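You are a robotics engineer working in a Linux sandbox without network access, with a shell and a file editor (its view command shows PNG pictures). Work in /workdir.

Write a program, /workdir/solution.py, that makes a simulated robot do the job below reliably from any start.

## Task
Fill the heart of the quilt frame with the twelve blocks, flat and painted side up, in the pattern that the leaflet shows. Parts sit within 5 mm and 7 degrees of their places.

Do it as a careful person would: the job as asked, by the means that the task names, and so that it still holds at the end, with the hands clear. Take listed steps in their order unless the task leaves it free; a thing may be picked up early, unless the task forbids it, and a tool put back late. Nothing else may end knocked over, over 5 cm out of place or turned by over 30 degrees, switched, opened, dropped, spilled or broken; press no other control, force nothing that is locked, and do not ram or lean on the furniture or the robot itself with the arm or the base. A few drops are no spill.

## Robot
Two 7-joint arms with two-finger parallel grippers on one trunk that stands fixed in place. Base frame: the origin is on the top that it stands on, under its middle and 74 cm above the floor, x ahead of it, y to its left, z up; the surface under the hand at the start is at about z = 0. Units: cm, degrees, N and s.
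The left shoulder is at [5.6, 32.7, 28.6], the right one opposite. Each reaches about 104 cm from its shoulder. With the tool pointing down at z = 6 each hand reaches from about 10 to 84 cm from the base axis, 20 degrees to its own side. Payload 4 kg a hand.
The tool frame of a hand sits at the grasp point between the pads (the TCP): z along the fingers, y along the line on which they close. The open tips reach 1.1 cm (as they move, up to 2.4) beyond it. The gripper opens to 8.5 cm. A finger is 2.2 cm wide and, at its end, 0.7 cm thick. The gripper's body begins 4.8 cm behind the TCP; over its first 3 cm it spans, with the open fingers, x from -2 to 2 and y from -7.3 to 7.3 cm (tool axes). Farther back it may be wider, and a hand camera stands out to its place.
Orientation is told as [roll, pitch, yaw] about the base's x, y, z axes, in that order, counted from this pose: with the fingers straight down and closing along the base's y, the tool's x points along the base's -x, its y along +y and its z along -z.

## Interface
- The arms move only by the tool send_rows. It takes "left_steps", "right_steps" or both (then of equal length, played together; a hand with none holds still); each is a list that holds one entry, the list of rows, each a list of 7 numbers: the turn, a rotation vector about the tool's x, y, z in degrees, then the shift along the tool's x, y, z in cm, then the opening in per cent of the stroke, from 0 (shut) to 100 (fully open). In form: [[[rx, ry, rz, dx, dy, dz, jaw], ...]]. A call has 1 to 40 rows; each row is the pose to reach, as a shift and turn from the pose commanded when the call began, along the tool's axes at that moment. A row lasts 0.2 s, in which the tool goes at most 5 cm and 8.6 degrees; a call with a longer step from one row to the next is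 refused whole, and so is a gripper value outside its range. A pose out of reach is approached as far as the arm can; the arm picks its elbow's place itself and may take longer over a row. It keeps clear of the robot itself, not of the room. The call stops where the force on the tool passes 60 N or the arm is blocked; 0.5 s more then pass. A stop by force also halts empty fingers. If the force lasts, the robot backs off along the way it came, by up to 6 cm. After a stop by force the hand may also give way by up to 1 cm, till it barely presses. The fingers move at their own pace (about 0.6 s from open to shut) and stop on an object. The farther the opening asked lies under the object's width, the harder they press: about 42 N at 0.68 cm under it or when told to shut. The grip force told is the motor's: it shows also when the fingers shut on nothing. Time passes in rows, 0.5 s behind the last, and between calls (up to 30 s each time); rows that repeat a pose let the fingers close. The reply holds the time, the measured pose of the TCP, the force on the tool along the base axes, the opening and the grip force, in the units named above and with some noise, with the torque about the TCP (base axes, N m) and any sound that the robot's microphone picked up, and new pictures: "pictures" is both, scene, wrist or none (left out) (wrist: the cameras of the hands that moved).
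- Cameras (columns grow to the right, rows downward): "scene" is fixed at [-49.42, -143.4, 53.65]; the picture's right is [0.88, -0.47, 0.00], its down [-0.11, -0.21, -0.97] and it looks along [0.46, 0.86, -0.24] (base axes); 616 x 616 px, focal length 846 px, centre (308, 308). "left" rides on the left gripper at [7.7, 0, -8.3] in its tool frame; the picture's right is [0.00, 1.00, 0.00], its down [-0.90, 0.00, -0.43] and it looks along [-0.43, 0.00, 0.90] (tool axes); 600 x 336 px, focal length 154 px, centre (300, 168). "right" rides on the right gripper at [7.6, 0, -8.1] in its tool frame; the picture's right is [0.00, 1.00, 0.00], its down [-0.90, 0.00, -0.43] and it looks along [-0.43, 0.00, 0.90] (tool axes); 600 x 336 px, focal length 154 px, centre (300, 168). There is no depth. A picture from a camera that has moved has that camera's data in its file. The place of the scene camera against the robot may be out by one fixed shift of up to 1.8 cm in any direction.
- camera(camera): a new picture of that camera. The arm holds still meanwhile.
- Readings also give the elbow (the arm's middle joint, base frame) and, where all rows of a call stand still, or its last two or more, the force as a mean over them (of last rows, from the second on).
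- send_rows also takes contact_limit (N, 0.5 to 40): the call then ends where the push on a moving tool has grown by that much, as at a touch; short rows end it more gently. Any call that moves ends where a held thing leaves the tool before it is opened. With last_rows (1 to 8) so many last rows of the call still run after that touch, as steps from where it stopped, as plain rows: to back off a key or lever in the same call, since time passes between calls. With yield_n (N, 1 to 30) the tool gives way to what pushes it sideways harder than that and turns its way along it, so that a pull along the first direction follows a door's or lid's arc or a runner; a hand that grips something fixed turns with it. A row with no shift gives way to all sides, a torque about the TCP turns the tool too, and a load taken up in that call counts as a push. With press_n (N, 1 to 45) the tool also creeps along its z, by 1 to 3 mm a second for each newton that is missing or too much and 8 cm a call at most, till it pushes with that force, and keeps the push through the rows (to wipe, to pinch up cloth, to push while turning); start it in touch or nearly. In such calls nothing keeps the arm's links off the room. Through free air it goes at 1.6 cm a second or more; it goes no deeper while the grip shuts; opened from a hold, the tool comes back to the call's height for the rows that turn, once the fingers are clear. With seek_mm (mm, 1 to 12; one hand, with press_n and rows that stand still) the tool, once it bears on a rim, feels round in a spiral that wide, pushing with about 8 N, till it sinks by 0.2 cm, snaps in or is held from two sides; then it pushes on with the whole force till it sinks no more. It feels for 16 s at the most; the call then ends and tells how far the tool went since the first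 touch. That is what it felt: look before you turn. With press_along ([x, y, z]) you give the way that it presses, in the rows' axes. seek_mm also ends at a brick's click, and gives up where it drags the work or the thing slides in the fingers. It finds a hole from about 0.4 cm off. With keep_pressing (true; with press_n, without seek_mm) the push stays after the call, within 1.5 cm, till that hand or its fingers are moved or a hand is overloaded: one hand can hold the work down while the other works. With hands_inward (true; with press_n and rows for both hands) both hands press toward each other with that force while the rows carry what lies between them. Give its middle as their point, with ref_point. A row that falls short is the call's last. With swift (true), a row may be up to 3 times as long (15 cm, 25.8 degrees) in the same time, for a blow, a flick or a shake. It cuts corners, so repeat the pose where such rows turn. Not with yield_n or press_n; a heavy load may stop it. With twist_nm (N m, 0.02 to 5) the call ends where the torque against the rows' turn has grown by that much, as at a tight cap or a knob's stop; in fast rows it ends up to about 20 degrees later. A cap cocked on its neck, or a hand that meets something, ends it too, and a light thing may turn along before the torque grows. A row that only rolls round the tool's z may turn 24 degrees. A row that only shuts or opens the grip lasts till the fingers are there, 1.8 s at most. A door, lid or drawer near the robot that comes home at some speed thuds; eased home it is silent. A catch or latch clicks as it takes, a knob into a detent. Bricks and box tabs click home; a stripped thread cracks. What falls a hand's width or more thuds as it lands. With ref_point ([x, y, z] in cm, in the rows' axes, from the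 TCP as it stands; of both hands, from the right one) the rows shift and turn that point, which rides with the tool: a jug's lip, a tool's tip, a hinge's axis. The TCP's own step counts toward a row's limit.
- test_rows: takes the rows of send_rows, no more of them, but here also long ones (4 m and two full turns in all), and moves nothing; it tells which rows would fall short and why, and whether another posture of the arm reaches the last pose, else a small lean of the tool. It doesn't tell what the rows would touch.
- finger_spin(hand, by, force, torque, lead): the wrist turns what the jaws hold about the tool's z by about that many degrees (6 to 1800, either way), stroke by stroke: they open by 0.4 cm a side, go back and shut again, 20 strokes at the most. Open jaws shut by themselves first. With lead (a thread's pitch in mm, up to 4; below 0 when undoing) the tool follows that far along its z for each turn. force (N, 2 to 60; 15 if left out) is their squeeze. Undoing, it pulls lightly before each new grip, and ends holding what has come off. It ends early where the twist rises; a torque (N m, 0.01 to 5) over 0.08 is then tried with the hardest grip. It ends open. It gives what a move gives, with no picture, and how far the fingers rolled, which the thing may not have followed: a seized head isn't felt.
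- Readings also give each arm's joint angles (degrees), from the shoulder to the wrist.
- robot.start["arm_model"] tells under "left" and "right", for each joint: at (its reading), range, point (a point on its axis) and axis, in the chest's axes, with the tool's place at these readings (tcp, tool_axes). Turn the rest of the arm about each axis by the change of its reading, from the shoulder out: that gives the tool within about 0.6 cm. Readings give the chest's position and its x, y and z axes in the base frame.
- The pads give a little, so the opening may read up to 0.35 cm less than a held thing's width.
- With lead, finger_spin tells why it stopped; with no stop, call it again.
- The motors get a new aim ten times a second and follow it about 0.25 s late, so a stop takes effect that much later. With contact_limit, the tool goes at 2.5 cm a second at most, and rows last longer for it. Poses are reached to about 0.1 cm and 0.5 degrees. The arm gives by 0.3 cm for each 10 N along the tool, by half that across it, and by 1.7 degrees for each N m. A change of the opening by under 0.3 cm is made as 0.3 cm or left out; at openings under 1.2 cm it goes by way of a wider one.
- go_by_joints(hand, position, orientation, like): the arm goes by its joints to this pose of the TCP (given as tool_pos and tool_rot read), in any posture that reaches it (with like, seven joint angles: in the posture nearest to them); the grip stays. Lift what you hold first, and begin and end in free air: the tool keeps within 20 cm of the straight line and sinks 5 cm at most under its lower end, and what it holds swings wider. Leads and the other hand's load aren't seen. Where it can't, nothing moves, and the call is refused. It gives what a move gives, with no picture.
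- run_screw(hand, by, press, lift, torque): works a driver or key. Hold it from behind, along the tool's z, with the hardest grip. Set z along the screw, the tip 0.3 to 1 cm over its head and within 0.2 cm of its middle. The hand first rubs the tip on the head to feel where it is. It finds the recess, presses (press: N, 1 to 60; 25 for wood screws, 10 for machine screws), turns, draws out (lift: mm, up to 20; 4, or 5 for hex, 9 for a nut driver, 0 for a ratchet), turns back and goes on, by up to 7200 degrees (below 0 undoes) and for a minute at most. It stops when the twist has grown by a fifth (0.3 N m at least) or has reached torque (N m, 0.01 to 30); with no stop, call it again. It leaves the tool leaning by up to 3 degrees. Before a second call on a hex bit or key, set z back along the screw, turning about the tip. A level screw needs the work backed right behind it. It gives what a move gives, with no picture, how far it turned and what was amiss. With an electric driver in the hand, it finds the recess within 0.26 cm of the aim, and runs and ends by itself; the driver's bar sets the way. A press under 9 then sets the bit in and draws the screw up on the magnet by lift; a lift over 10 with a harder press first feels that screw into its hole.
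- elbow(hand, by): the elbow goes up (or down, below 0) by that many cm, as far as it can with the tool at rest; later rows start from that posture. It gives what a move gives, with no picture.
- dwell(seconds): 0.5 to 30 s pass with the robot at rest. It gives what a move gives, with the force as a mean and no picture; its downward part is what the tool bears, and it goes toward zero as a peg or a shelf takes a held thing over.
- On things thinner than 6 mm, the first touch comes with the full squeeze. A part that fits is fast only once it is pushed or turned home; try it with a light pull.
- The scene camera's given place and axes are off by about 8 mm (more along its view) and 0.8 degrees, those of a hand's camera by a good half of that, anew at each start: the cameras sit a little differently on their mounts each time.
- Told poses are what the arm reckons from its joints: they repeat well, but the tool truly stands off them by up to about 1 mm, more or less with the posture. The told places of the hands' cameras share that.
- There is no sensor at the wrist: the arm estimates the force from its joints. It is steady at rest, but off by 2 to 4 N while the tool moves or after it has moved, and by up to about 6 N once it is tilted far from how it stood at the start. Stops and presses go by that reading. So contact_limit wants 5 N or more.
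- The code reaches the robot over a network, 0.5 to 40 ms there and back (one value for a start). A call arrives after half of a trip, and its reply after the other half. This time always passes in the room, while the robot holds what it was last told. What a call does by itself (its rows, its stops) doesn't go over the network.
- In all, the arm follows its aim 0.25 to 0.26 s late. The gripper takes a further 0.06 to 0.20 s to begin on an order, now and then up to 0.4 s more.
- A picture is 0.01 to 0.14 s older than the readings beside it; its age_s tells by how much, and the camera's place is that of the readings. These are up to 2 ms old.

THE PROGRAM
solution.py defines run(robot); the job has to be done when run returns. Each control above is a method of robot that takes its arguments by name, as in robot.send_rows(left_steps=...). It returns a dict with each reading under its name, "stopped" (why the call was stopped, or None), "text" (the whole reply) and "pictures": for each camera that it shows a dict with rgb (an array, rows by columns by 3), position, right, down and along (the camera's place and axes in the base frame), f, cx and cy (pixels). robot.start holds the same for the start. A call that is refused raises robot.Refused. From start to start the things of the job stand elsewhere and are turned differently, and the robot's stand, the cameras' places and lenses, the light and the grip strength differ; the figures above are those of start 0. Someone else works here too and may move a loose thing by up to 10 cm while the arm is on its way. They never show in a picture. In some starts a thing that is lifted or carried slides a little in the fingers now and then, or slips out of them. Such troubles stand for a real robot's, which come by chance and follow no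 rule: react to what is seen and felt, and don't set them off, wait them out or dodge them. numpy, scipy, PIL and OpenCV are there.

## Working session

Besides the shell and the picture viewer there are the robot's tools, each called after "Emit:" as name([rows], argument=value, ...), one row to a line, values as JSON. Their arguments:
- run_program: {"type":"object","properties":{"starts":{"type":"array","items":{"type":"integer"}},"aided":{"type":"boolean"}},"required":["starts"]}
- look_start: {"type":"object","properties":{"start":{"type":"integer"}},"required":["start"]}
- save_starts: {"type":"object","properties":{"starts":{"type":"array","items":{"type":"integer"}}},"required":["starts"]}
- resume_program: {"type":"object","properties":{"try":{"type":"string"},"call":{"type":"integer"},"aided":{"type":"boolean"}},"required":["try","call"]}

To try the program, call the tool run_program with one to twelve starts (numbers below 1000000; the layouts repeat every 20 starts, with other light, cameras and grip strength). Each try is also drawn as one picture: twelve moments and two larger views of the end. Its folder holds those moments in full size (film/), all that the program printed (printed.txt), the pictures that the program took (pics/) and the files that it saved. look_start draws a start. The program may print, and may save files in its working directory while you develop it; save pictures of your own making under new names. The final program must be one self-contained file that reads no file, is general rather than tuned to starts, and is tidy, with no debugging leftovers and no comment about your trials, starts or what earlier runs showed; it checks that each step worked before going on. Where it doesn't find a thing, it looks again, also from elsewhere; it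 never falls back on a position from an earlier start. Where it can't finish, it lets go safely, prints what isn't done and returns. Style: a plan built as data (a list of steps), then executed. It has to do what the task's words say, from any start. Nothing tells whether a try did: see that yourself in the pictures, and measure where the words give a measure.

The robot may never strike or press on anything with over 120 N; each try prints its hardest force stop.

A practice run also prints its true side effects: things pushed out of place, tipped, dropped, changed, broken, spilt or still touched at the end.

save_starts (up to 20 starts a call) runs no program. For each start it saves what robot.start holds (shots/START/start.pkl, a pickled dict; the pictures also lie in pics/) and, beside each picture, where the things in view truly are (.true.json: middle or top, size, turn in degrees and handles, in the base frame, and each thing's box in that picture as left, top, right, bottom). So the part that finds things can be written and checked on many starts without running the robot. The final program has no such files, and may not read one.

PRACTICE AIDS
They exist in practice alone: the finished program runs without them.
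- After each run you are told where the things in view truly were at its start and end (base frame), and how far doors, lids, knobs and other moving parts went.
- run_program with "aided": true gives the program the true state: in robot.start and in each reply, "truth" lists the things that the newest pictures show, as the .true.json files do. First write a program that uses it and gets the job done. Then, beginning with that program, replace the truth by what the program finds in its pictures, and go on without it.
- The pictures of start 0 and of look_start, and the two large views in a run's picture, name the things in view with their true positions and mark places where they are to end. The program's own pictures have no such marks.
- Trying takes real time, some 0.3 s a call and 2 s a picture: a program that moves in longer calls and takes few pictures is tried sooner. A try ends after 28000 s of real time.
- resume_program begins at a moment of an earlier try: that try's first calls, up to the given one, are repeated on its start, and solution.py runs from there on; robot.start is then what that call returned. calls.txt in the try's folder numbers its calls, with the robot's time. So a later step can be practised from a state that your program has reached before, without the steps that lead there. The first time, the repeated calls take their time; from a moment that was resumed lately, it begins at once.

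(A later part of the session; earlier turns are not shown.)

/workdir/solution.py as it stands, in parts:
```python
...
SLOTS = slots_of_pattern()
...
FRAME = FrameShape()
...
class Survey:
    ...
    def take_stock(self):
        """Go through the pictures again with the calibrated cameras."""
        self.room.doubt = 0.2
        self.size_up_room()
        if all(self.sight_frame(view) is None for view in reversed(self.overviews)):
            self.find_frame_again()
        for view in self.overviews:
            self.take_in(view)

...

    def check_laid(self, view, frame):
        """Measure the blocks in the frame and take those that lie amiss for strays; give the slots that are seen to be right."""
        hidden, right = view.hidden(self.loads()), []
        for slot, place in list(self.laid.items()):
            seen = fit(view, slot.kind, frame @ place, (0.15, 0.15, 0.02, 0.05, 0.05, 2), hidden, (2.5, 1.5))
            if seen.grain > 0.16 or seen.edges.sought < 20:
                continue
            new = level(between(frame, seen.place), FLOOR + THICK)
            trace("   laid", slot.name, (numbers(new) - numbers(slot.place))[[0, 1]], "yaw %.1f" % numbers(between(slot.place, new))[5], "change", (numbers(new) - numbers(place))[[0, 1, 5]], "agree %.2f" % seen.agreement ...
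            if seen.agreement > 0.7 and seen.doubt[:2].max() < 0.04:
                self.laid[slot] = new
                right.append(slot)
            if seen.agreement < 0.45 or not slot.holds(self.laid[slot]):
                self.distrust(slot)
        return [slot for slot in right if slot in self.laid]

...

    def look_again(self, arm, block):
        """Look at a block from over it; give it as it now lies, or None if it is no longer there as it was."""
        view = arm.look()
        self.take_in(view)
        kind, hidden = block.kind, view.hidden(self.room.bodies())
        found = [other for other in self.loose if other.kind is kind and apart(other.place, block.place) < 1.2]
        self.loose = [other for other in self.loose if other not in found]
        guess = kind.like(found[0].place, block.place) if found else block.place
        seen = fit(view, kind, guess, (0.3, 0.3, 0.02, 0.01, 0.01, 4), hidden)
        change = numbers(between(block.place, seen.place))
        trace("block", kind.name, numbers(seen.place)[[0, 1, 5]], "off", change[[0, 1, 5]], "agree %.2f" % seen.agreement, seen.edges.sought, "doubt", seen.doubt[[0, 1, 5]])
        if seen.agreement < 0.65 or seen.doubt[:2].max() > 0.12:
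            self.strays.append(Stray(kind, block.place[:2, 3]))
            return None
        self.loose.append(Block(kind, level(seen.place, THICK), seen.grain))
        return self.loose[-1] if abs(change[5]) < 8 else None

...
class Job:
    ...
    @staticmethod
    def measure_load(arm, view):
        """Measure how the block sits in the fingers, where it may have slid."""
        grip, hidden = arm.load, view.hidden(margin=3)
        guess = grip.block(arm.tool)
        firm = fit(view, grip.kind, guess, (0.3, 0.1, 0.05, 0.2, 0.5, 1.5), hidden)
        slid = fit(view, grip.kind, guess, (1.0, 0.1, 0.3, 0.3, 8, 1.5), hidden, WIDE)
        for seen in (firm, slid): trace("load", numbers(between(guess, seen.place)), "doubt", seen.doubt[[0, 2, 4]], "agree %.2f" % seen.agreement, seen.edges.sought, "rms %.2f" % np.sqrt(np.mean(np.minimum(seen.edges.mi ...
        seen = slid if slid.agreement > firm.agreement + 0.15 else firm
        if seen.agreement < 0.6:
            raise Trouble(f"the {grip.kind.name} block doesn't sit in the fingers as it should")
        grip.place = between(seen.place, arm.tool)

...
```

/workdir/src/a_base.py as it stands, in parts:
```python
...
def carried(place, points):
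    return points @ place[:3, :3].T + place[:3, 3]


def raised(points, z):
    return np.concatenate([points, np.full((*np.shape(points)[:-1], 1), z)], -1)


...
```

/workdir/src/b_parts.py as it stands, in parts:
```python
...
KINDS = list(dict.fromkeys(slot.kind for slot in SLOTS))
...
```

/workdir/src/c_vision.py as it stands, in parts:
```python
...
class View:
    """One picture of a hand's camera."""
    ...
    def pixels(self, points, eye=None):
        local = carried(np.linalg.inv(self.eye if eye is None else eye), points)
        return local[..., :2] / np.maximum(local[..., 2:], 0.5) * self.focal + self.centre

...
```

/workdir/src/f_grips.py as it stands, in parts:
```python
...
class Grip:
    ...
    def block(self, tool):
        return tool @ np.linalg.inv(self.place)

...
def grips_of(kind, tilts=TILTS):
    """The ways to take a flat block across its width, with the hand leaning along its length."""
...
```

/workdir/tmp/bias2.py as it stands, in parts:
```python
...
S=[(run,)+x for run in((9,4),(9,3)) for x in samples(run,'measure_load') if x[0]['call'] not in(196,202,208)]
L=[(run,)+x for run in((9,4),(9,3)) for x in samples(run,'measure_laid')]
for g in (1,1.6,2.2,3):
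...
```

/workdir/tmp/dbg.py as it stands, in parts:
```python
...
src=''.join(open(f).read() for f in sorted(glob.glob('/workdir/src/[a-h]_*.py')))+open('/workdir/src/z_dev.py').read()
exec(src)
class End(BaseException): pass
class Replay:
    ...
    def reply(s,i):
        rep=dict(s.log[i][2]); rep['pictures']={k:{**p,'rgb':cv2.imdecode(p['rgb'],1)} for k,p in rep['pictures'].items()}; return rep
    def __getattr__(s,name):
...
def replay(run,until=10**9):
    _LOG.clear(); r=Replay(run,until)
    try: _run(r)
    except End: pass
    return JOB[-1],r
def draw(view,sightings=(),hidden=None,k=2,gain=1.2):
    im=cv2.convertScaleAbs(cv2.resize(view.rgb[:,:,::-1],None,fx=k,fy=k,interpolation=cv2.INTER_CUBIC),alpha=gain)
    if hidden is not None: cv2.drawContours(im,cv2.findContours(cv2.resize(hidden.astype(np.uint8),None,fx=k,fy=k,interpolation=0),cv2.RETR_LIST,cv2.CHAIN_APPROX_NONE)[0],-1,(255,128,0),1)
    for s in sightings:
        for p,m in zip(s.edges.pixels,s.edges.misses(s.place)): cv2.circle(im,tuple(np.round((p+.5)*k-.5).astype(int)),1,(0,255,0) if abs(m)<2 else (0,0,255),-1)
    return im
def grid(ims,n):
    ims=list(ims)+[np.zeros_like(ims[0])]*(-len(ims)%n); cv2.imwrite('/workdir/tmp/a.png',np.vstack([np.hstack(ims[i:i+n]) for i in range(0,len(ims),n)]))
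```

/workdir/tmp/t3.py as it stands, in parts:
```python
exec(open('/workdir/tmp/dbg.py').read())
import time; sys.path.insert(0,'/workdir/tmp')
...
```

Emit:
run_program(starts=[9,11])

```text
start 9: the program ran to its end; ended at 506 s after 283 calls; force stops 0; side effects: none; picture: runs/012_start9/film.png
truly, at the start (base frame, cm): quilt frame middle [37.5, 3.9, 1.8], turned -88.0 degrees; pink long wedge block middle [9.8, -16.4, 0.9], turned 50.0 degrees; pink long wedge block middle [35.0, 21.0, 0.9], turned -176.0 degrees; teal wide slant block middle [30.1, 39.9, 0.9], turned -77.0 degrees; teal wide slant block middle [27.0, -16.2, 0.9], turned -142.0 degrees; red short wedge block middle [56.6, -23.0, 0.9], turned -66.0 degrees; red short wedge block middle [18.2, 31.2, 0.9], turned -136.0 degrees; pink slim slant block middle [26.3, -30.4, 0.9], turned 143.0 degrees; pink slim slant block middle [58.7, 38.9, 0.9], turned 120.0 degrees; red square block middle [29.7, 28.6, 0.9], turned 58.0 degrees; white square block middle [41.0, -14.7, 0.9], turned 175.0 degrees; white square block middle [46.0, 33.6, 0.9], turned 177.0 degrees; red square block middle [47.4, -28.7, 0.9], turned -20.0 degrees; leaflet middle [61.2, 8.3, 13.3], turned -89.0 degrees
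truly, at the end (base frame, cm): quilt frame middle [37.5, 3.9, 1.8], turned -88.0 degrees; pink long wedge block middle [34.9, 7.3, 3.5], turned -133.0 degrees; pink long wedge block middle [35.3, 0.1, 3.5], turned -43.0 degrees; teal wide slant block middle [30.1, 39.9, 0.9], turned -77.0 degrees; teal wide slant block middle [27.0, -16.2, 0.9], turned -142.0 degrees; red short wedge block middle [56.6, -23.0, 0.9], turned -66.0 degrees; red short wedge block middle [18.2, 31.2, 0.9], turned -136.0 degrees; pink slim slant block middle [26.3, -30.4, 0.9], turned 143.0 degrees; pink slim slant block middle [58.7, 38.9, 0.9], turned 120.0 degrees; red square block middle [22.4, -3.6, 0.9], turned 180.0 degrees; white square block middle [22.3, 2.9, 0.9], turned -136.0 degrees; brown arrow head middle [28.9, -46.3, 0.5], turned -15.0 degrees; white arrow shaft middle [35.8, -54.0, 1.2], turned 0.0 degrees; white arrow feather middle [40.0, -45.1, 0.5], turned 8.0 degrees; round sign middle [35.8, -71.5, 2.1], turned -90.0 degrees
Could not lay the right white square block: the middle red square block meets something on its way in.
Not done: lay the right white square block; lay the left white square block; lay the middle red square block; lay the right teal wide slant block; lay the left teal wide slant block; lay the right red short wedge block; lay the left red short wedge block; lay the right pink slim slant block; lay the left pink slim slant block; check the pattern.
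cpu 34

start 11: the program ran to its end; ended at 1521 s after 590 calls; force stops 0; side effects: none; picture: runs/012_start11/film.png
truly, at the start (base frame, cm): quilt frame middle [36.4, 4.6, 1.8], turned -89.0 degrees; pink long wedge block middle [39.0, -18.2, 0.9], turned 89.0 degrees; pink long wedge block middle [31.7, 25.6, 0.9], turned 157.0 degrees; teal wide slant block middle [45.4, 42.0, 0.9], turned -138.0 degrees; teal wide slant block middle [18.0, -6.9, 0.9], turned -164.0 degrees; red short wedge block middle [53.4, -24.7, 0.9], turned -92.0 degrees; red short wedge block middle [28.0, 39.9, 0.9], turned -85.0 degrees; pink slim slant block middle [31.8, -24.8, 0.9], turned 97.0 degrees; pink slim slant block middle [47.1, 29.2, 0.9], turned -142.0 degrees; red square block middle [19.2, 27.8, 0.9], turned 96.0 degrees; white square block middle [32.4, -38.4, 0.9], turned 139.0 degrees; white square block middle [16.9, 39.9, 0.9], turned -109.0 degrees; red square block middle [28.8, -18.0, 0.9], turned -96.0 degrees; leaflet middle [63.0, 5.7, 13.3], turned -90.0 degrees
truly, at the end (base frame, cm): quilt frame middle [36.4, 4.6, 1.8], turned -89.0 degrees; pink long wedge block middle [34.0, 0.9, 3.5], turned -44.0 degrees; pink long wedge block middle [33.8, 8.1, 3.5], turned -134.0 degrees; teal wide slant block middle [39.7, 9.5, 3.5], turned 137.0 degrees; teal wide slant block middle [39.9, 0.0, 3.5], turned -134.0 degrees; red short wedge block middle [34.3, 27.6, 0.9], turned -44.0 degrees; red short wedge block middle [41.4, -3.4, 3.5], turned -131.0 degrees; pink slim slant block middle [31.8, -24.8, 0.9], turned 97.0 degrees; pink slim slant block middle [47.1, 29.2, 0.9], turned -142.0 degrees; red square block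 middle [39.9, 4.8, 3.5], turned 137.0 degrees; white square block middle [37.5, 2.3, 3.5], turned 136.0 degrees; white square block middle [37.5, 7.0, 3.5], turned -133.0 degrees; red square block middle [35.1, 4.6, 3.5], turned -44.0 degrees; brown arrow head middle [28.9, -46.3, 0.5], turned -15.0 degrees; white arrow shaft middle [35.8, -54.0, 1.2], turned 0.0 degrees; white arrow feather middle [40.0, -45.1, 0.5], turned 8.0 degrees
Could not lay the left red short wedge block: no red square block is to be seen.
Not done: lay the left red short wedge block; lay the right pink slim slant block; lay the left pink slim slant block; check the pattern.
cpu 122
```

```bash
cd /workdir; grep -n -v "   laid\|frame \[" runs/012_start9/trace.txt | cut -c1-210 | sed -n 1,90p
```

```text
1:[0] room [70.6 51. ] [array([51.6,  8. ,  1. ]), array([ 53.6, -72.4,   0. ])] [ 36.8   4.4 -88. ] 0
2:[3] room [70.6 51.4] [array([51.6,  8.8,  1. ]), array([ 53.6, -72.8,   0. ])] [ 36.8   4.4 -88. ] 0
3:[5] room [70.6 51.4] [array([ 53.6, -72.8,   0. ]), array([52. ,  9.2,  1. ])] [ 36.8   4.4 -88. ] 0
4:[7] room [70.6 51.4] [array([52.4,  8.8,  0. ]), array([ 53.6, -72.8,   0. ])] [ 36.8   4.4 -88. ] 0
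5:[7] calibrated right [-0.12  0.14  0.88 -0.27 -0.31  0.  ] [0.01 0.02 0.01 0.04 0.02 0.04] [(True, 3)] 8
6:[7] calibrated right [-0.12  0.15  0.89 -0.22 -0.33  0.04] [0.01 0.01 0.01 0.03 0.02 0.04] [(True, 3)] 10
7:[7] calibrated right [-0.12  0.15  0.89 -0.22 -0.33  0.04] [0.01 0.01 0.01 0.03 0.02 0.04] [(True, 3)] 10
8:[11] room [75.  49.8] [array([52. ,  8.4,  1. ]), array([ 54. , -72.4,   0. ])] [ 37.47   3.95 -87.62] 0
9:[13] room [75.  49.8] [array([52. ,  7.6,  2. ]), array([ 54. , -72.4,   0. ])] [ 37.47   3.95 -87.62] 0
10:[14] POSTURE OFF [ 3.02 -1.11  4.42 -0.36 -2.45  1.14  2.48]
11:[15] room [75.  49.8] [array([52. ,  7.6,  2. ]), array([ 54. , -72.4,   0. ])] [ 37.47   3.95 -87.62] 0
12:[15] calibrated left [-0.01 -0.01 -0.42 -0.03 -0.46 -0.12] [0.01 0.01 0.01 0.03 0.02 0.03] [(True, 3)] 7
13:[15] calibrated left [-0.01  0.   -0.42  0.01 -0.46 -0.11] [0.01 0.01 0.01 0.02 0.02 0.03] [(True, 3)] 9
14:[15] calibrated left [-0.01  0.   -0.42  0.01 -0.46 -0.11] [0.01 0.01 0.01 0.02 0.02 0.03] [(True, 3)] 9
15:[15] room [75.  49.4] [array([52.,  8.,  1.]), array([ 54. , -72.4,   0. ])] [ 37.5    3.79 -87.82] 0
17:[15] fetch pink long wedge right lean 0 cost 67 [ 62.  52.  -0.  65.   0.  63. -58.] [ 48.  33.  -0. 105.  -0.  42.  89.]
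18:[17] POSTURE OFF [ 5.62  1.46  2.75  0.    1.72 -0.67 -3.7 ]
19:[20] block pink long wedge [  34.96   21.   -175.52] off [ 0.08 -0.19  0.54] agree 0.98 83 doubt [0.02 0.01 0.11]
20:[23] gripped 3.33 [ 0.01  0.01 -0.02 -0.   -0.2   0.08]
22:[26] load [-0.11  0.07  0.04  0.02  0.45 -0.03] doubt [0.01 0.02 0.25] agree 0.99 80 rms 0.59
23:[26] load [-0.12  0.08  0.09  0.03  0.97 -0.1 ] doubt [0.01 0.03 0.28] agree 0.99 80 rms 0.56
24:[30] insert right pink long wedge bite 0.60 height 0.04 miss [-0.01  0.03  0.02  0.09 -0.21 -0.16] None
25:[36] press -0.06 False
28:[39] search pink long wedge [  4.4 -40.4]
29:[42] search pink long wedge [  1.6 -23.2]
30:[46] fetch pink long wedge left lean 0 cost 81 [ -83.  -40. -157.   93.  -19.   50. -116.] [-121.  -31. -151.  115.  -23.   40.  117.]
31:[50] block pink long wedge [  9.84 -16.46  49.56] off [ 0.12 -0.06  0.08] agree 0.99 77 doubt [0.02 0.01 0.13]
32:[53] gripped 3.33 [ 0.04  0.04 -0.01  0.    0.2   0.06]
34:[56] load [-0.07  0.05  0.08 -0.01  0.15 -0.21] doubt [0.02 0.03 0.3 ] agree 0.91 64 rms 0.81
35:[56] load [ 0.42  0.08  0.27  0.08  2.21 -0.49] doubt [0.01 0.03 0.36] agree 0.97 69 rms 0.43
37:[60] insert left pink long wedge bite 0.63 height 0.04 miss [-0.01  0.02 -0.01 -0.05  0.12  0.08] None
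38:[66] press 0.00 False
42:[69] fetch red square right lean 0 cost 55 [ 25.  33.  27. 111. -22.  42.  86.] [50. 37. -0. 98. -0. 46. 87.]
43:[71] POSTURE OFF [ 4.92  1.16  2.25  0.1   1.52 -0.77 -3.  ]
44:[73] block red square [ 47.33 -28.61 160.93] off [ 0.03 -0.29  0.65] agree 1.00 37 doubt [0.01 0.01 0.55]
45:[76] gripped 3.33 [-0.07  0.    0.03  0.1   0.    0.13]
47:[79] load [ 0.03  0.   -0.04  0.   -0.57  0.14] doubt [0.03 0.04 0.36] agree 1.00 28 rms 0.15
48:[79] load [ 0.06  0.   -0.02  0.   -1.08  0.14] doubt [0.2  0.28 2.19] agree 1.00 28 rms 0.05
51:[83] insert middle red square bite 0.52 height 0.60 miss [-0.02  0.04  0.    0.21  0.03  0.03] None
52:[88] press -0.10 False
57:[91] fetch white square right lean 0 cost 40 [ 28.  29.   0. 114.  -0.  37.  57.] [46. 37. -0. 98. -0. 46. 91.]
58:[94] block white square [ 40.96 -14.65  84.5 ] off [-0.04 -0.04 -0.2 ] agree 1.00 37 doubt [0.01 0.01 0.55]
59:[97] gripped 3.33 [-0.   -0.03 -0.   -0.    0.1  -0.1 ]
61:[100] load [-0.13 -0.   -0.08  0.   -1.08  0.55] doubt [0.04 0.04 0.39] agree 0.71 28 rms 0.77
62:[100] load [-0.3  -0.   -0.05 -0.   -8.3   0.32] doubt [0.22 0.29 1.68] agree 0.73 26 rms 1.11
66:[100] DISTRUST middle red square
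67:[100] TROUBLE a block in the frame lies amiss
68:[102] set down white square [ 22.39   2.81   1.83   0.01  -0.08 134.85]
72:[111] stray red square [36.26  3.89] None
73:[111] fetch red square right lean 10 cost 74 [ 64.  58.  -0.  52. -11.  69. -93.] [50. 43.  0. 86. -1. 61. -2.]
74:[114] block red square [29.7  28.7  58.01] off [ 0.09 -0.02  0.22] agree 1.00 38 doubt [0.01 0.02 0.57]
75:[117] gripped 3.33 [ 0.01 -0.   -0.05 -0.02  0.3  -0.09]
77:[120] load [ 0.2  -0.08 -0.04 -0.   -0.21  0.35] doubt [0.04 0.04 0.33] agree 1.00 29 rms 0.49
78:[120] load [ 0.1  -0.1  -0.14 -0.    0.35  0.37] doubt [0.08 0.09 0.66] agree 1.00 29 rms 0.39
80:[122] STOPPED send_rows stopped in row 5 (right hand): the force on the tool changed by as much as was asked; the commanded pose now lies on the row's line, as far along as the tool go
81:[122] insert middle red square bite 0.51 height 0.59 miss [ 0.31 -0.36  1.17 -0.02 -0.25 -0.07] stopped in row 5 (right hand): the force on the tool changed by as much as was asked; the commanded pose now li
83:[124] load [-0.01 -0.02 -0.02  0.    0.01  0.32] doubt [0.04 0.04 0.33] agree 0.93 29 rms 0.71
84:[124] load [-0.1  -0.02 -0.1   0.    0.57  0.32] doubt [0.08 0.08 0.66] agree 0.93 29 rms 0.66
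86:[126] STOPPED send_rows stopped in row 5 (right hand): the force on the tool changed by as much as was asked; the commanded pose now lies on the row's line, as far along as the tool go
87:[126] insert middle red square bite 0.50 height 0.58 miss [ 0.44 -0.42  1.18 -0.23  0.25  0.3 ] stopped in row 5 (right hand): the force on the tool changed by as much as was asked; the commanded pose now li
89:[128] load [-0.02  0.   -0.02 -0.02 -0.08 -0.2 ] doubt [0.04 0.04 0.34] agree 0.97 29 rms 0.69
90:[128] load [-0.09 -0.   -0.09 -0.04  0.32 -0.19] doubt [0.08 0.08 0.66] agree 0.97 29 rms 0.66
92:[130] STOPPED send_rows stopped in row 5 (right hand): the force on the tool changed by as much as was asked; the commanded pose now lies on the row's line, as far along as the tool go
93:[130] insert middle red square bite 0.47 height 0.55 miss [ 0.06 -0.22  1.18 -0.02 -0.13 -0.45] stopped in row 5 (right hand): the force on the tool changed by as much as was asked; the commanded pose now li
94:[131] TROUBLE the middle red square block meets something on its way in
95:[133] set down red square [19.24 13.58  1.82 -0.12 -0.08 44.98]
96:[136] fetch red square right lean 0 cost 40 [ 74.  38.  -0.  96.  -0.  46. -29.] [ 51.  37.  -0.  97.   0.  46. -93.]
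97:[138] block red square [19.01 13.6  44.15] off [-0.15  0.18 -0.84] agree 1.00 36 doubt [0.01 0.01 0.54]
98:[141] gripped 3.33 [-0.03 -0.04 -0.01  0.   -0.3  -0.25]
100:[144] load [ 0.11  0.   -0.08  0.   -0.95 -0.02] doubt [0.03 0.04 0.36] agree 1.00 28 rms 0.27
101:[144] load [ 0.14  0.   -0.03  0.01 -1.78  0.03] doubt [0.2  0.28 2.16] agree 1.00 28 rms 0.08
104:[146] STOPPED send_rows stopped in row 5 (right hand): the force on the tool changed by as much as was asked; the commanded pose now lies on the row's line, as far along as the tool go
105:[146] insert middle red square bite 0.49 height 0.57 miss [ 0.35  0.24  1.14  0.08 -0.18  0.04] stopped in row 5 (right hand): the force on the tool changed by as much as was asked; the commanded pose now l
107:[148] load [-0.01  0.   -0.02  0.01 -0.25  0.07] doubt [0.03 0.04 0.36] agree 1.00 28 rms 0.11
108:[148] load [-0.    0.   -0.01  0.01 -0.47  0.07] doubt [0.21 0.28 2.2 ] agree 1.00 28 rms 0.09
110:[150] STOPPED send_rows stopped in row 5 (right hand): the force on the tool changed by as much as was asked; the commanded pose now lies on the row's line, as far along as the tool go
111:[150] insert middle red square bite 0.48 height 0.56 miss [ 0.51  0.49  1.16 -0.06 -0.04  0.22] stopped in row 5 (right hand): the force on the tool changed by as much as was asked; the commanded pose now l
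113:[152] load [-0.    0.   -0.    0.   -0.05 -0.02] doubt [0.03 0.04 0.36] agree 1.00 28 rms 0.09
114:[152] load [-0.    0.   -0.    0.01 -0.09 -0.02] doubt [0.21 0.28 2.21] agree 1.00 28 rms 0.08
116:[154] STOPPED send_rows stopped in row 5 (right hand): the force on the tool changed by as much as was asked; the commanded pose now lies on the row's line, as far along as the tool go
117:[154] insert middle red square bite 0.47 height 0.55 miss [ 0.12  0.08  1.12  0.01 -0.08 -0.41] stopped in row 5 (right hand): the force on the tool changed by as much as was asked; the commanded pose now l
118:[155] TROUBLE the middle red square block meets something on its way in
119:[157] set down red square [19.19 13.6   1.85  0.01  0.05 -0.07]
120:[160] fetch red square right lean 0 cost 42 [74. 38. -0. 96. -0. 46. 16.] [50. 37. -0. 97. -0. 46. 87.]
121:[162] block red square [19.13 13.66  0.07] off [-0.06  0.06  0.14] agree 1.00 37 doubt [0.01 0.01 0.55]
122:[165] gripped 3.33 [-0.01  0.03 -0.02 -0.1  -0.1  -0.03]
124:[168] load [-0.03 -0.   -0.07 -0.01  0.92  0.18] doubt [0.03 0.04 0.36] agree 1.00 28 rms 0.27
125:[168] load [-0.07 -0.   -0.02 -0.01  1.75  0.19] doubt [0.2  0.28 2.14] agree 1.00 28 rms 0.11
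128:[170] STOPPED send_rows stopped in row 5 (right hand): the force on the tool changed by as much as was asked; the commanded pose now lies on the row's line, as far along as the tool go
129:[170] insert middle red square bite 0.50 height 0.58 miss [ 0.26  0.31  1.14 -0.07  0.15  0.25] stopped in row 5 (right hand): the force on the tool changed by as much as was asked; the commanded pose now l
```

View /workdir/runs/012_start9/film.png

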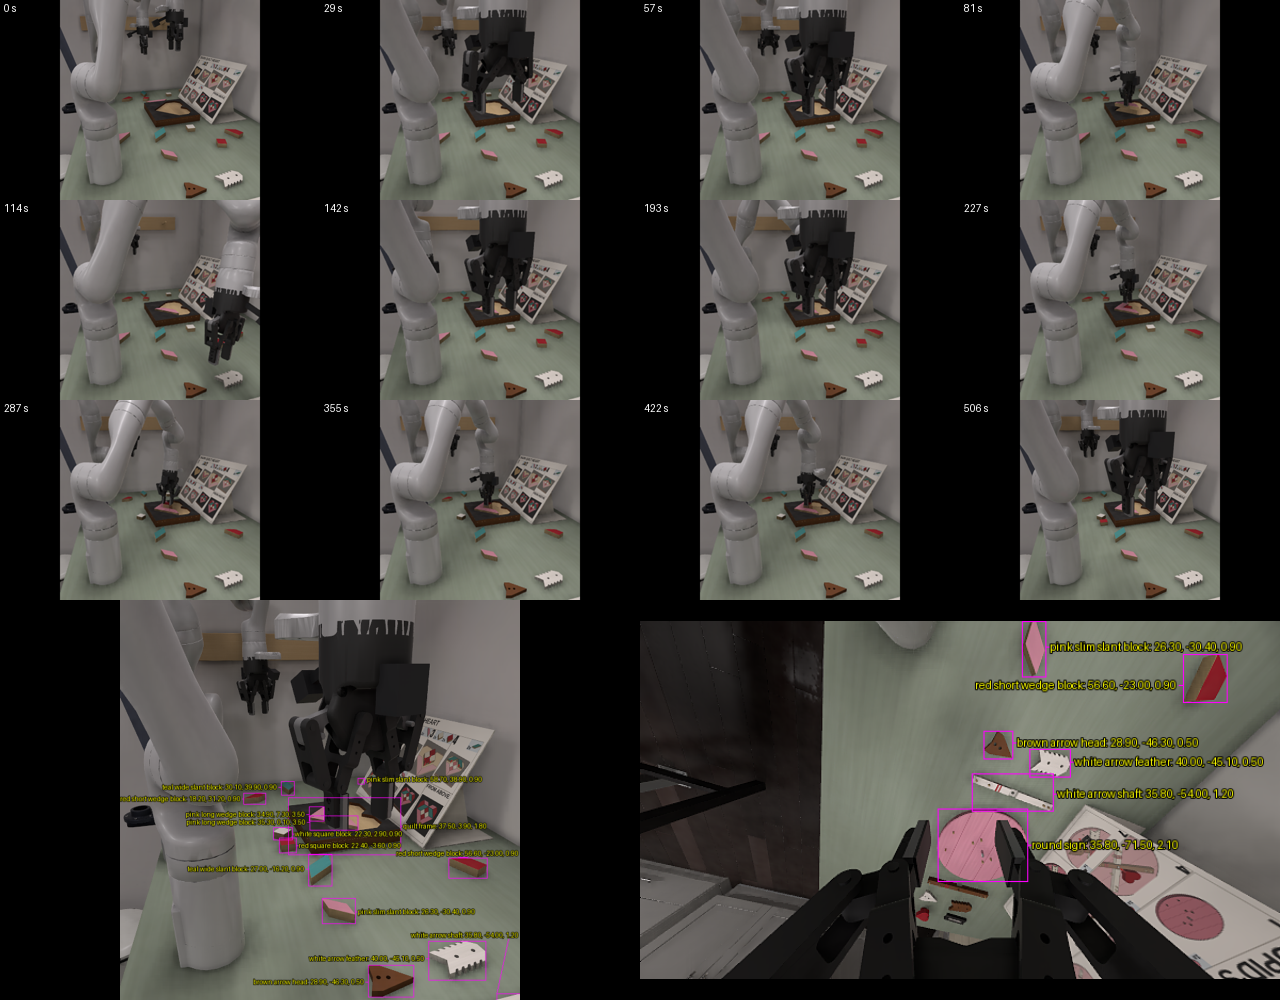

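```bash
cd /workdir && export OMP_NUM_THREADS=1 OPENBLAS_NUM_THREADS=1; sed -n 52,67p runs/012_start9/trace.txt | cut -c1-200; grep -B6 DISTRUST runs/012_start11/trace.txt | cut -c1-200 | head -30; cat > tmp/t5.py <<'E'
exec(open('/workdir/tmp/dbg.py').read())
S=[]; _fit=fit
def fit(view,shape,guess,spread,hidden,*a):
    s=_fit(view,shape,guess,spread,hidden,*a); S.append((len(_LOG),view,hidden,s)); return s
job,r=replay((12,9),100)
ims=[]
for n in (91,100):
    L=[x for x in S if x[0]==n]
    ims.append(draw(L[-1][1],[x[3] for x in L],L[-1][2],k=3)[150:900,450:1350])
grid(ims,2)
E
python3 tmp/t5.py
```

```text
[88] press -0.10 False
[91] frame [ 0.01 -0.01  0.02 -0.03 -0.02  0.02] doubt [0.01 0.   0.02] agree 1.00 246
[91]    laid right pink long wedge [ 0.06 -0.05] yaw 0.1 change [-0.05 -0.01  0.18] agree 0.98 63 doubt 0.016
[91]    laid left pink long wedge [ 0.04 -0.15] yaw -0.2 change [-0.05 -0.07 -0.07] agree 0.98 120 doubt 0.011
[91]    laid middle red square [-0.02 -0.23] yaw -0.4 change [-0.06 -0.21 -0.4 ] agree 0.53 43 doubt 0.017
[91] fetch white square right lean 0 cost 40 [ 28.  29.   0. 114.  -0.  37.  57.] [46. 37. -0. 98. -0. 46. 91.]
[94] block white square [ 40.96 -14.65  84.5 ] off [-0.04 -0.04 -0.2 ] agree 1.00 37 doubt [0.01 0.01 0.55]
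[97] gripped 3.33 [-0.   -0.03 -0.   -0.    0.1  -0.1 ]
[100] frame [-0.01  0.02 -0.02 -0.03 -0.05 -0.04] doubt [0.01 0.   0.02] agree 0.99 265
[100] load [-0.13 -0.   -0.08  0.   -1.08  0.55] doubt [0.04 0.04 0.39] agree 0.71 28 rms 0.77
[100] load [-0.3  -0.   -0.05 -0.   -8.3   0.32] doubt [0.22 0.29 1.68] agree 0.73 26 rms 1.11
[100]    laid right pink long wedge [ 0.08 -0.04] yaw -0.1 change [ 0.03  0.01 -0.16] agree 1.00 76 doubt 0.012
[100]    laid left pink long wedge [ 0.08 -0.14] yaw -0.2 change [ 0.04  0.01 -0.06] agree 1.00 138 doubt 0.008
[100]    laid middle red square [-0.01 -0.18] yaw 0.1 change [-0.05 -0.16  0.03] agree 0.33 49 doubt 0.018
[100] DISTRUST middle red square
[100] TROUBLE a block in the frame lies amiss
[251] frame [-0.   -0.08 -0.02 -0.02  0.01 -0.  ] doubt [0.01 0.01 0.04] agree 0.92 148
[251] load [ 0.09  0.03 -0.05  0.01  0.28 -0.87] doubt [0.02 0.03 0.44] agree 0.98 44 rms 0.50
[251] load [ 0.11  0.02 -0.09  0.   -0.16 -0.78] doubt [0.08 0.18 2.85] agree 0.98 44 rms 0.49
[251]    laid right pink long wedge [ 0.08 -0.03] yaw -0.2 change [-0.03 -0.01 -0.19] agree 0.98 90 doubt 0.018
[251]    laid left pink long wedge [ 0.03 -0.13] yaw 0.5 change [-0.04 -0.01  0.12] agree 0.97 112 doubt 0.015
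[251]    laid middle red square [-0.12 -0.1 ] yaw 0.9 change [-0.05 -0.12 -0.39] agree 0.44 41 doubt 0.032
[251] DISTRUST middle red square
```

View /workdir/tmp/a.png

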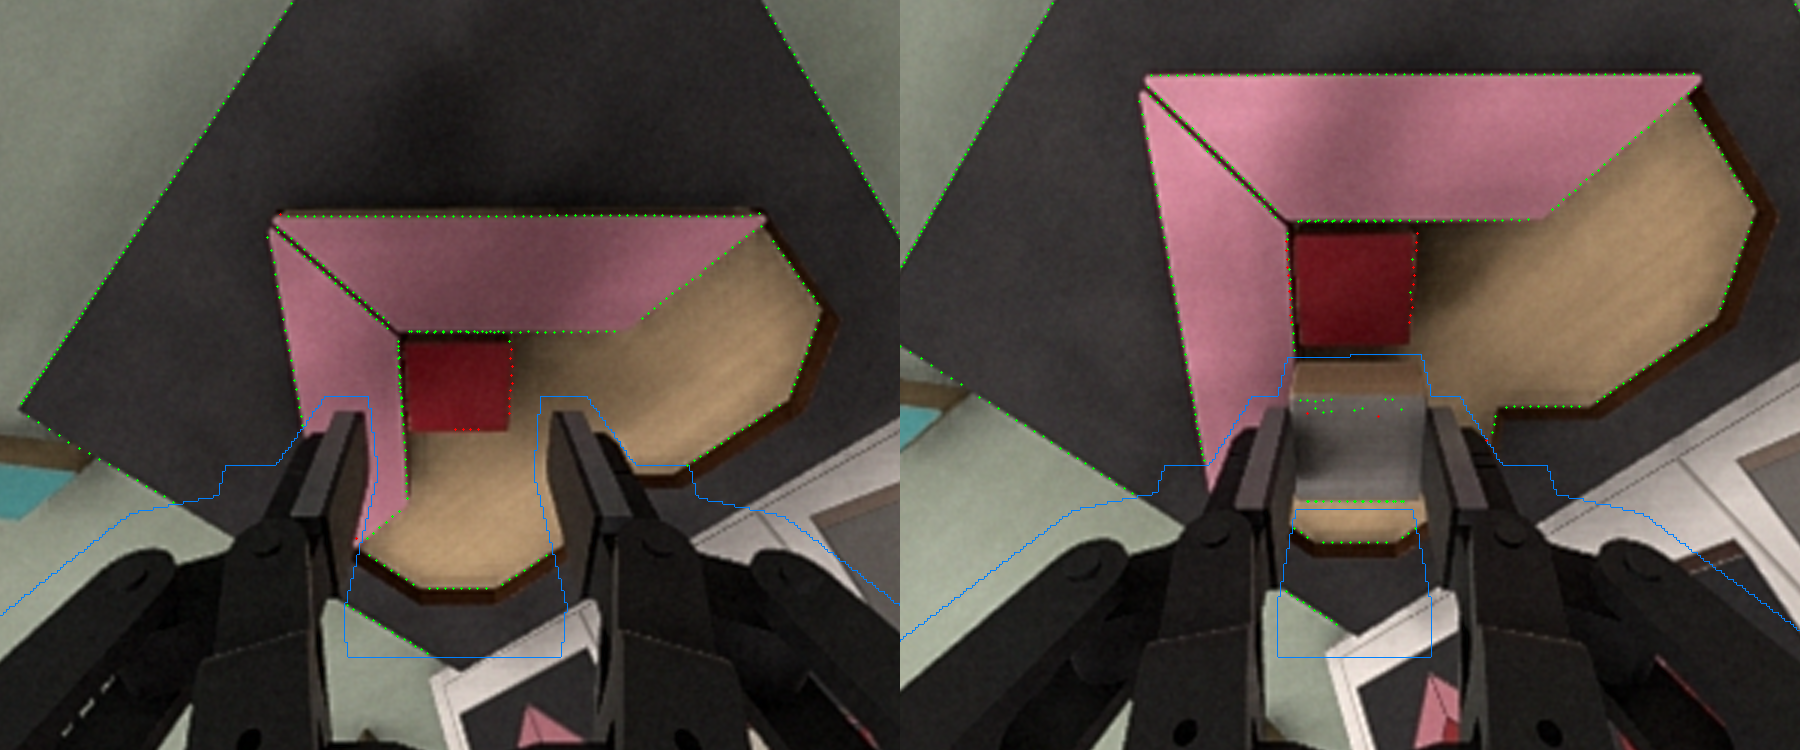

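```bash
cd /workdir && export OMP_NUM_THREADS=1 OPENBLAS_NUM_THREADS=1; cat > tmp/t5.py <<'E'
exec(open('/workdir/tmp/dbg.py').read())
r=Replay((12,9)); rgb=r.reply(99)['pictures']['right']['rgb'].astype(float)
np.set_printoptions(precision=0)
print('red up'); print(rgb[120:132,297:304].mean(1).T)
print('red left'); print(rgb[143:150,275:287].mean(0).T)
print('red right'); print(rgb[143:146,316:327].mean(0).T)
print('white near'); print(rgb[175:190,296:306].mean(1).T)
print('white far'); print(rgb[210:223,296:306].mean(1).T)
np.set_printoptions(precision=1)
print(rgb[195:205,295:305].reshape(-1,3).std(0), np.corrcoef(rgb[140:150,292:302].reshape(-1,3).T))
job,r=replay((12,9),100); a=job.arms[1]; v=View(r.reply(99)['pictures']['right'],a.camera,3.33)
g=grips_of(KINDS[2],(0,))[0]; print(v.pixels(carried(g.block(v.tool),raised(KINDS[2].outline,0))))
E
python3 tmp/t5.py
```

```text
red up
[[111. 112. 111.  72.  24.  16.  18.  30.  55.  76.  80.  81.]
 [ 70.  71.  76.  48.  10.   7.   7.   6.  14.  20.  19.  18.]
 [ 79.  80.  81.  49.   7.   3.   3.   4.  14.  24.  22.  22.]]
red left
[[124. 124. 124. 126. 123.  60.  39.  84.  83.  84.  83.  84.]
 [ 79.  78.  78.  82.  84.  28.   6.  39.  26.  20.  18.  19.]
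 [ 89.  89.  88.  91.  92.  32.   6.  38.  26.  22.  23.  23.]]
red right
[[73. 73. 70. 67. 60. 53. 35. 35. 36. 39. 42.]
 [13. 14. 13. 13. 19. 29. 22. 25. 26. 29. 31.]
 [17. 17. 16. 16. 17. 22. 13. 16. 17. 18. 20.]]
white near
[[83. 84. 85. 90. 90. 88. 89. 90. 84. 84. 84. 81. 79. 78. 76.]
 [61. 62. 64. 68. 68. 68. 74. 80. 78. 78. 78. 75. 73. 72. 71.]
 [46. 46. 47. 50. 50. 52. 62. 72. 73. 74. 74. 71. 69. 68. 67.]]
white far
[[ 95.  99.  99.  95.  96.  98. 103. 135. 148. 150. 150. 153. 149.]
 [ 88.  92.  92.  89.  89.  89.  90. 116. 123. 122. 123. 125. 122.]
 [ 84.  88.  88.  85.  86.  84.  78.  95.  96.  93.  92.  95.  91.]]
[4.7 4.3 4.4] [[1.  0.8 0.8]
 [0.8 1.  0.9]
 [0.8 0.9 1. ]]
[[278.  181.2]
 [280.7 216.4]
 [321.6 216.5]
 [324.3 181.2]]
```

```bash
cd /workdir && export OMP_NUM_THREADS=1 OPENBLAS_NUM_THREADS=1; rm -f tmp/fits_*; cat > tmp/collect.py <<'E'
# replays a run with its own solution.py and stores the arguments of every fit() call
import pickle,sys,glob,numpy as np,cv2
d=open('/workdir/tmp/dbg.py').read()
RUN=(int(sys.argv[1]),int(sys.argv[2])); UNTIL=int(sys.argv[3]) if sys.argv[3:] else 10**9
exec(d.replace("exec(src)",f"exec(open('/workdir/runs/{RUN[0]:03d}_start{RUN[1]}/solution.py').read())"))
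OUT=[]; _fit=fit
def fit(view,shape,guess,spread,hidden,*a):
    s=_fit(view,shape,guess,spread,hidden,*a); f=sys._getframe(1); who=f.f_code.co_name
    if who in('measure_load','measure_laid','check_laid','sight_frame','look_again') and not (who=='measure_load' and a):
        OUT.append(dict(who=who,call=len(_LOG)-1,kind=-1 if shape is FRAME else KINDS.index(shape),guess=guess,spread=spread,reaches=a,place=s.place,agree=s.agreement,error=view.camera.error,mount=view.camera.mount,green=view.camera.green,opening=view.opening,told=view.told,hidden=np.packbits(hidden),
            frame=f.f_locals.get('frame'),slot=SLOTS.index(f.f_locals['slot']) if 'slot' in f.f_locals else None))
    return s
replay(RUN,UNTIL); pickle.dump(OUT,open(f'/workdir/tmp/fits_{RUN[0]}_{RUN[1]}.pkl','wb')); print(RUN,len(OUT))
E
(python3 tmp/collect.py 12 9 ; python3 tmp/collect.py 9 0; python3 tmp/collect.py 9 3) & (python3 tmp/collect.py 12 11 252; python3 tmp/collect.py 9 4;  python3 tmp/collect.py 6 14); wait
```

```text
(12, 11) 132
Could not lay the right white square block: the middle red square block meets something on its way in.
Not done: lay the right white square block; lay the left white square block; lay the middle red square block; lay the right teal wide slant block; lay the left teal wide slant block; lay the right red short wedge block; lay the left red short wedge block; lay the right pink slim slant block; lay the left pink slim slant block; check the pattern.
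(12, 9) 122
Not done: lay the right red short wedge block (the fingers shut to 2.28 cm on the red short wedge block).
Not done: lay the left red short wedge block (the left red short wedge block meets something on its way in).
Not done: lay the right pink slim slant block (the right arm refuses the way: it found no way there; nothing moved).
(9, 4) 80
Not done: lay the right white square block (the right arm refuses the way: it found no way there; nothing moved).
Not done: lay the left white square block (the right arm finds no free way).
Not done: lay the middle red square block (the right arm refuses the way: it found no way there; nothing moved).
Not done: lay the right red short wedge block (the right arm refuses the way: it found no way there; nothing moved).
Not done: lay the right pink slim slant block (no pink slim slant block is to be seen).
(9, 0) 49
Not done: lay the left white square block (the white square block has left the fingers).
Not done: lay the right red short wedge block (the right arm refuses the way: it found no way there; nothing moved).
Not done: lay the left red short wedge block (stopped (right hand): the held thing left the tool; the commanded pose is now the measured one).
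Not done: lay the right pink slim slant block (the left arm finds no free way).
(9, 3) 60Traceback (most recent call last):
  File "/workdir/tmp/collect.py", line 5, in <module>
    exec(d.replace("exec(src)",f"exec(open('/workdir/runs/{RUN[0]:03d}_start{RUN[1]}/solution.py').read())"))
    ~~~~^^^^^^^^^^^^^^^^^^^^^^^^^^^^^^^^^^^^^^^^^^^^^^^^^^^^^^^^^^^^^^^^^^^^^^^^^^^^^^^^^^^^^^^^^^^^^^^^^^^^^
  File "<string>", line 20, in <module>
NameError: name 'Job' is not defined. Did you mean: 'JOB'?
```

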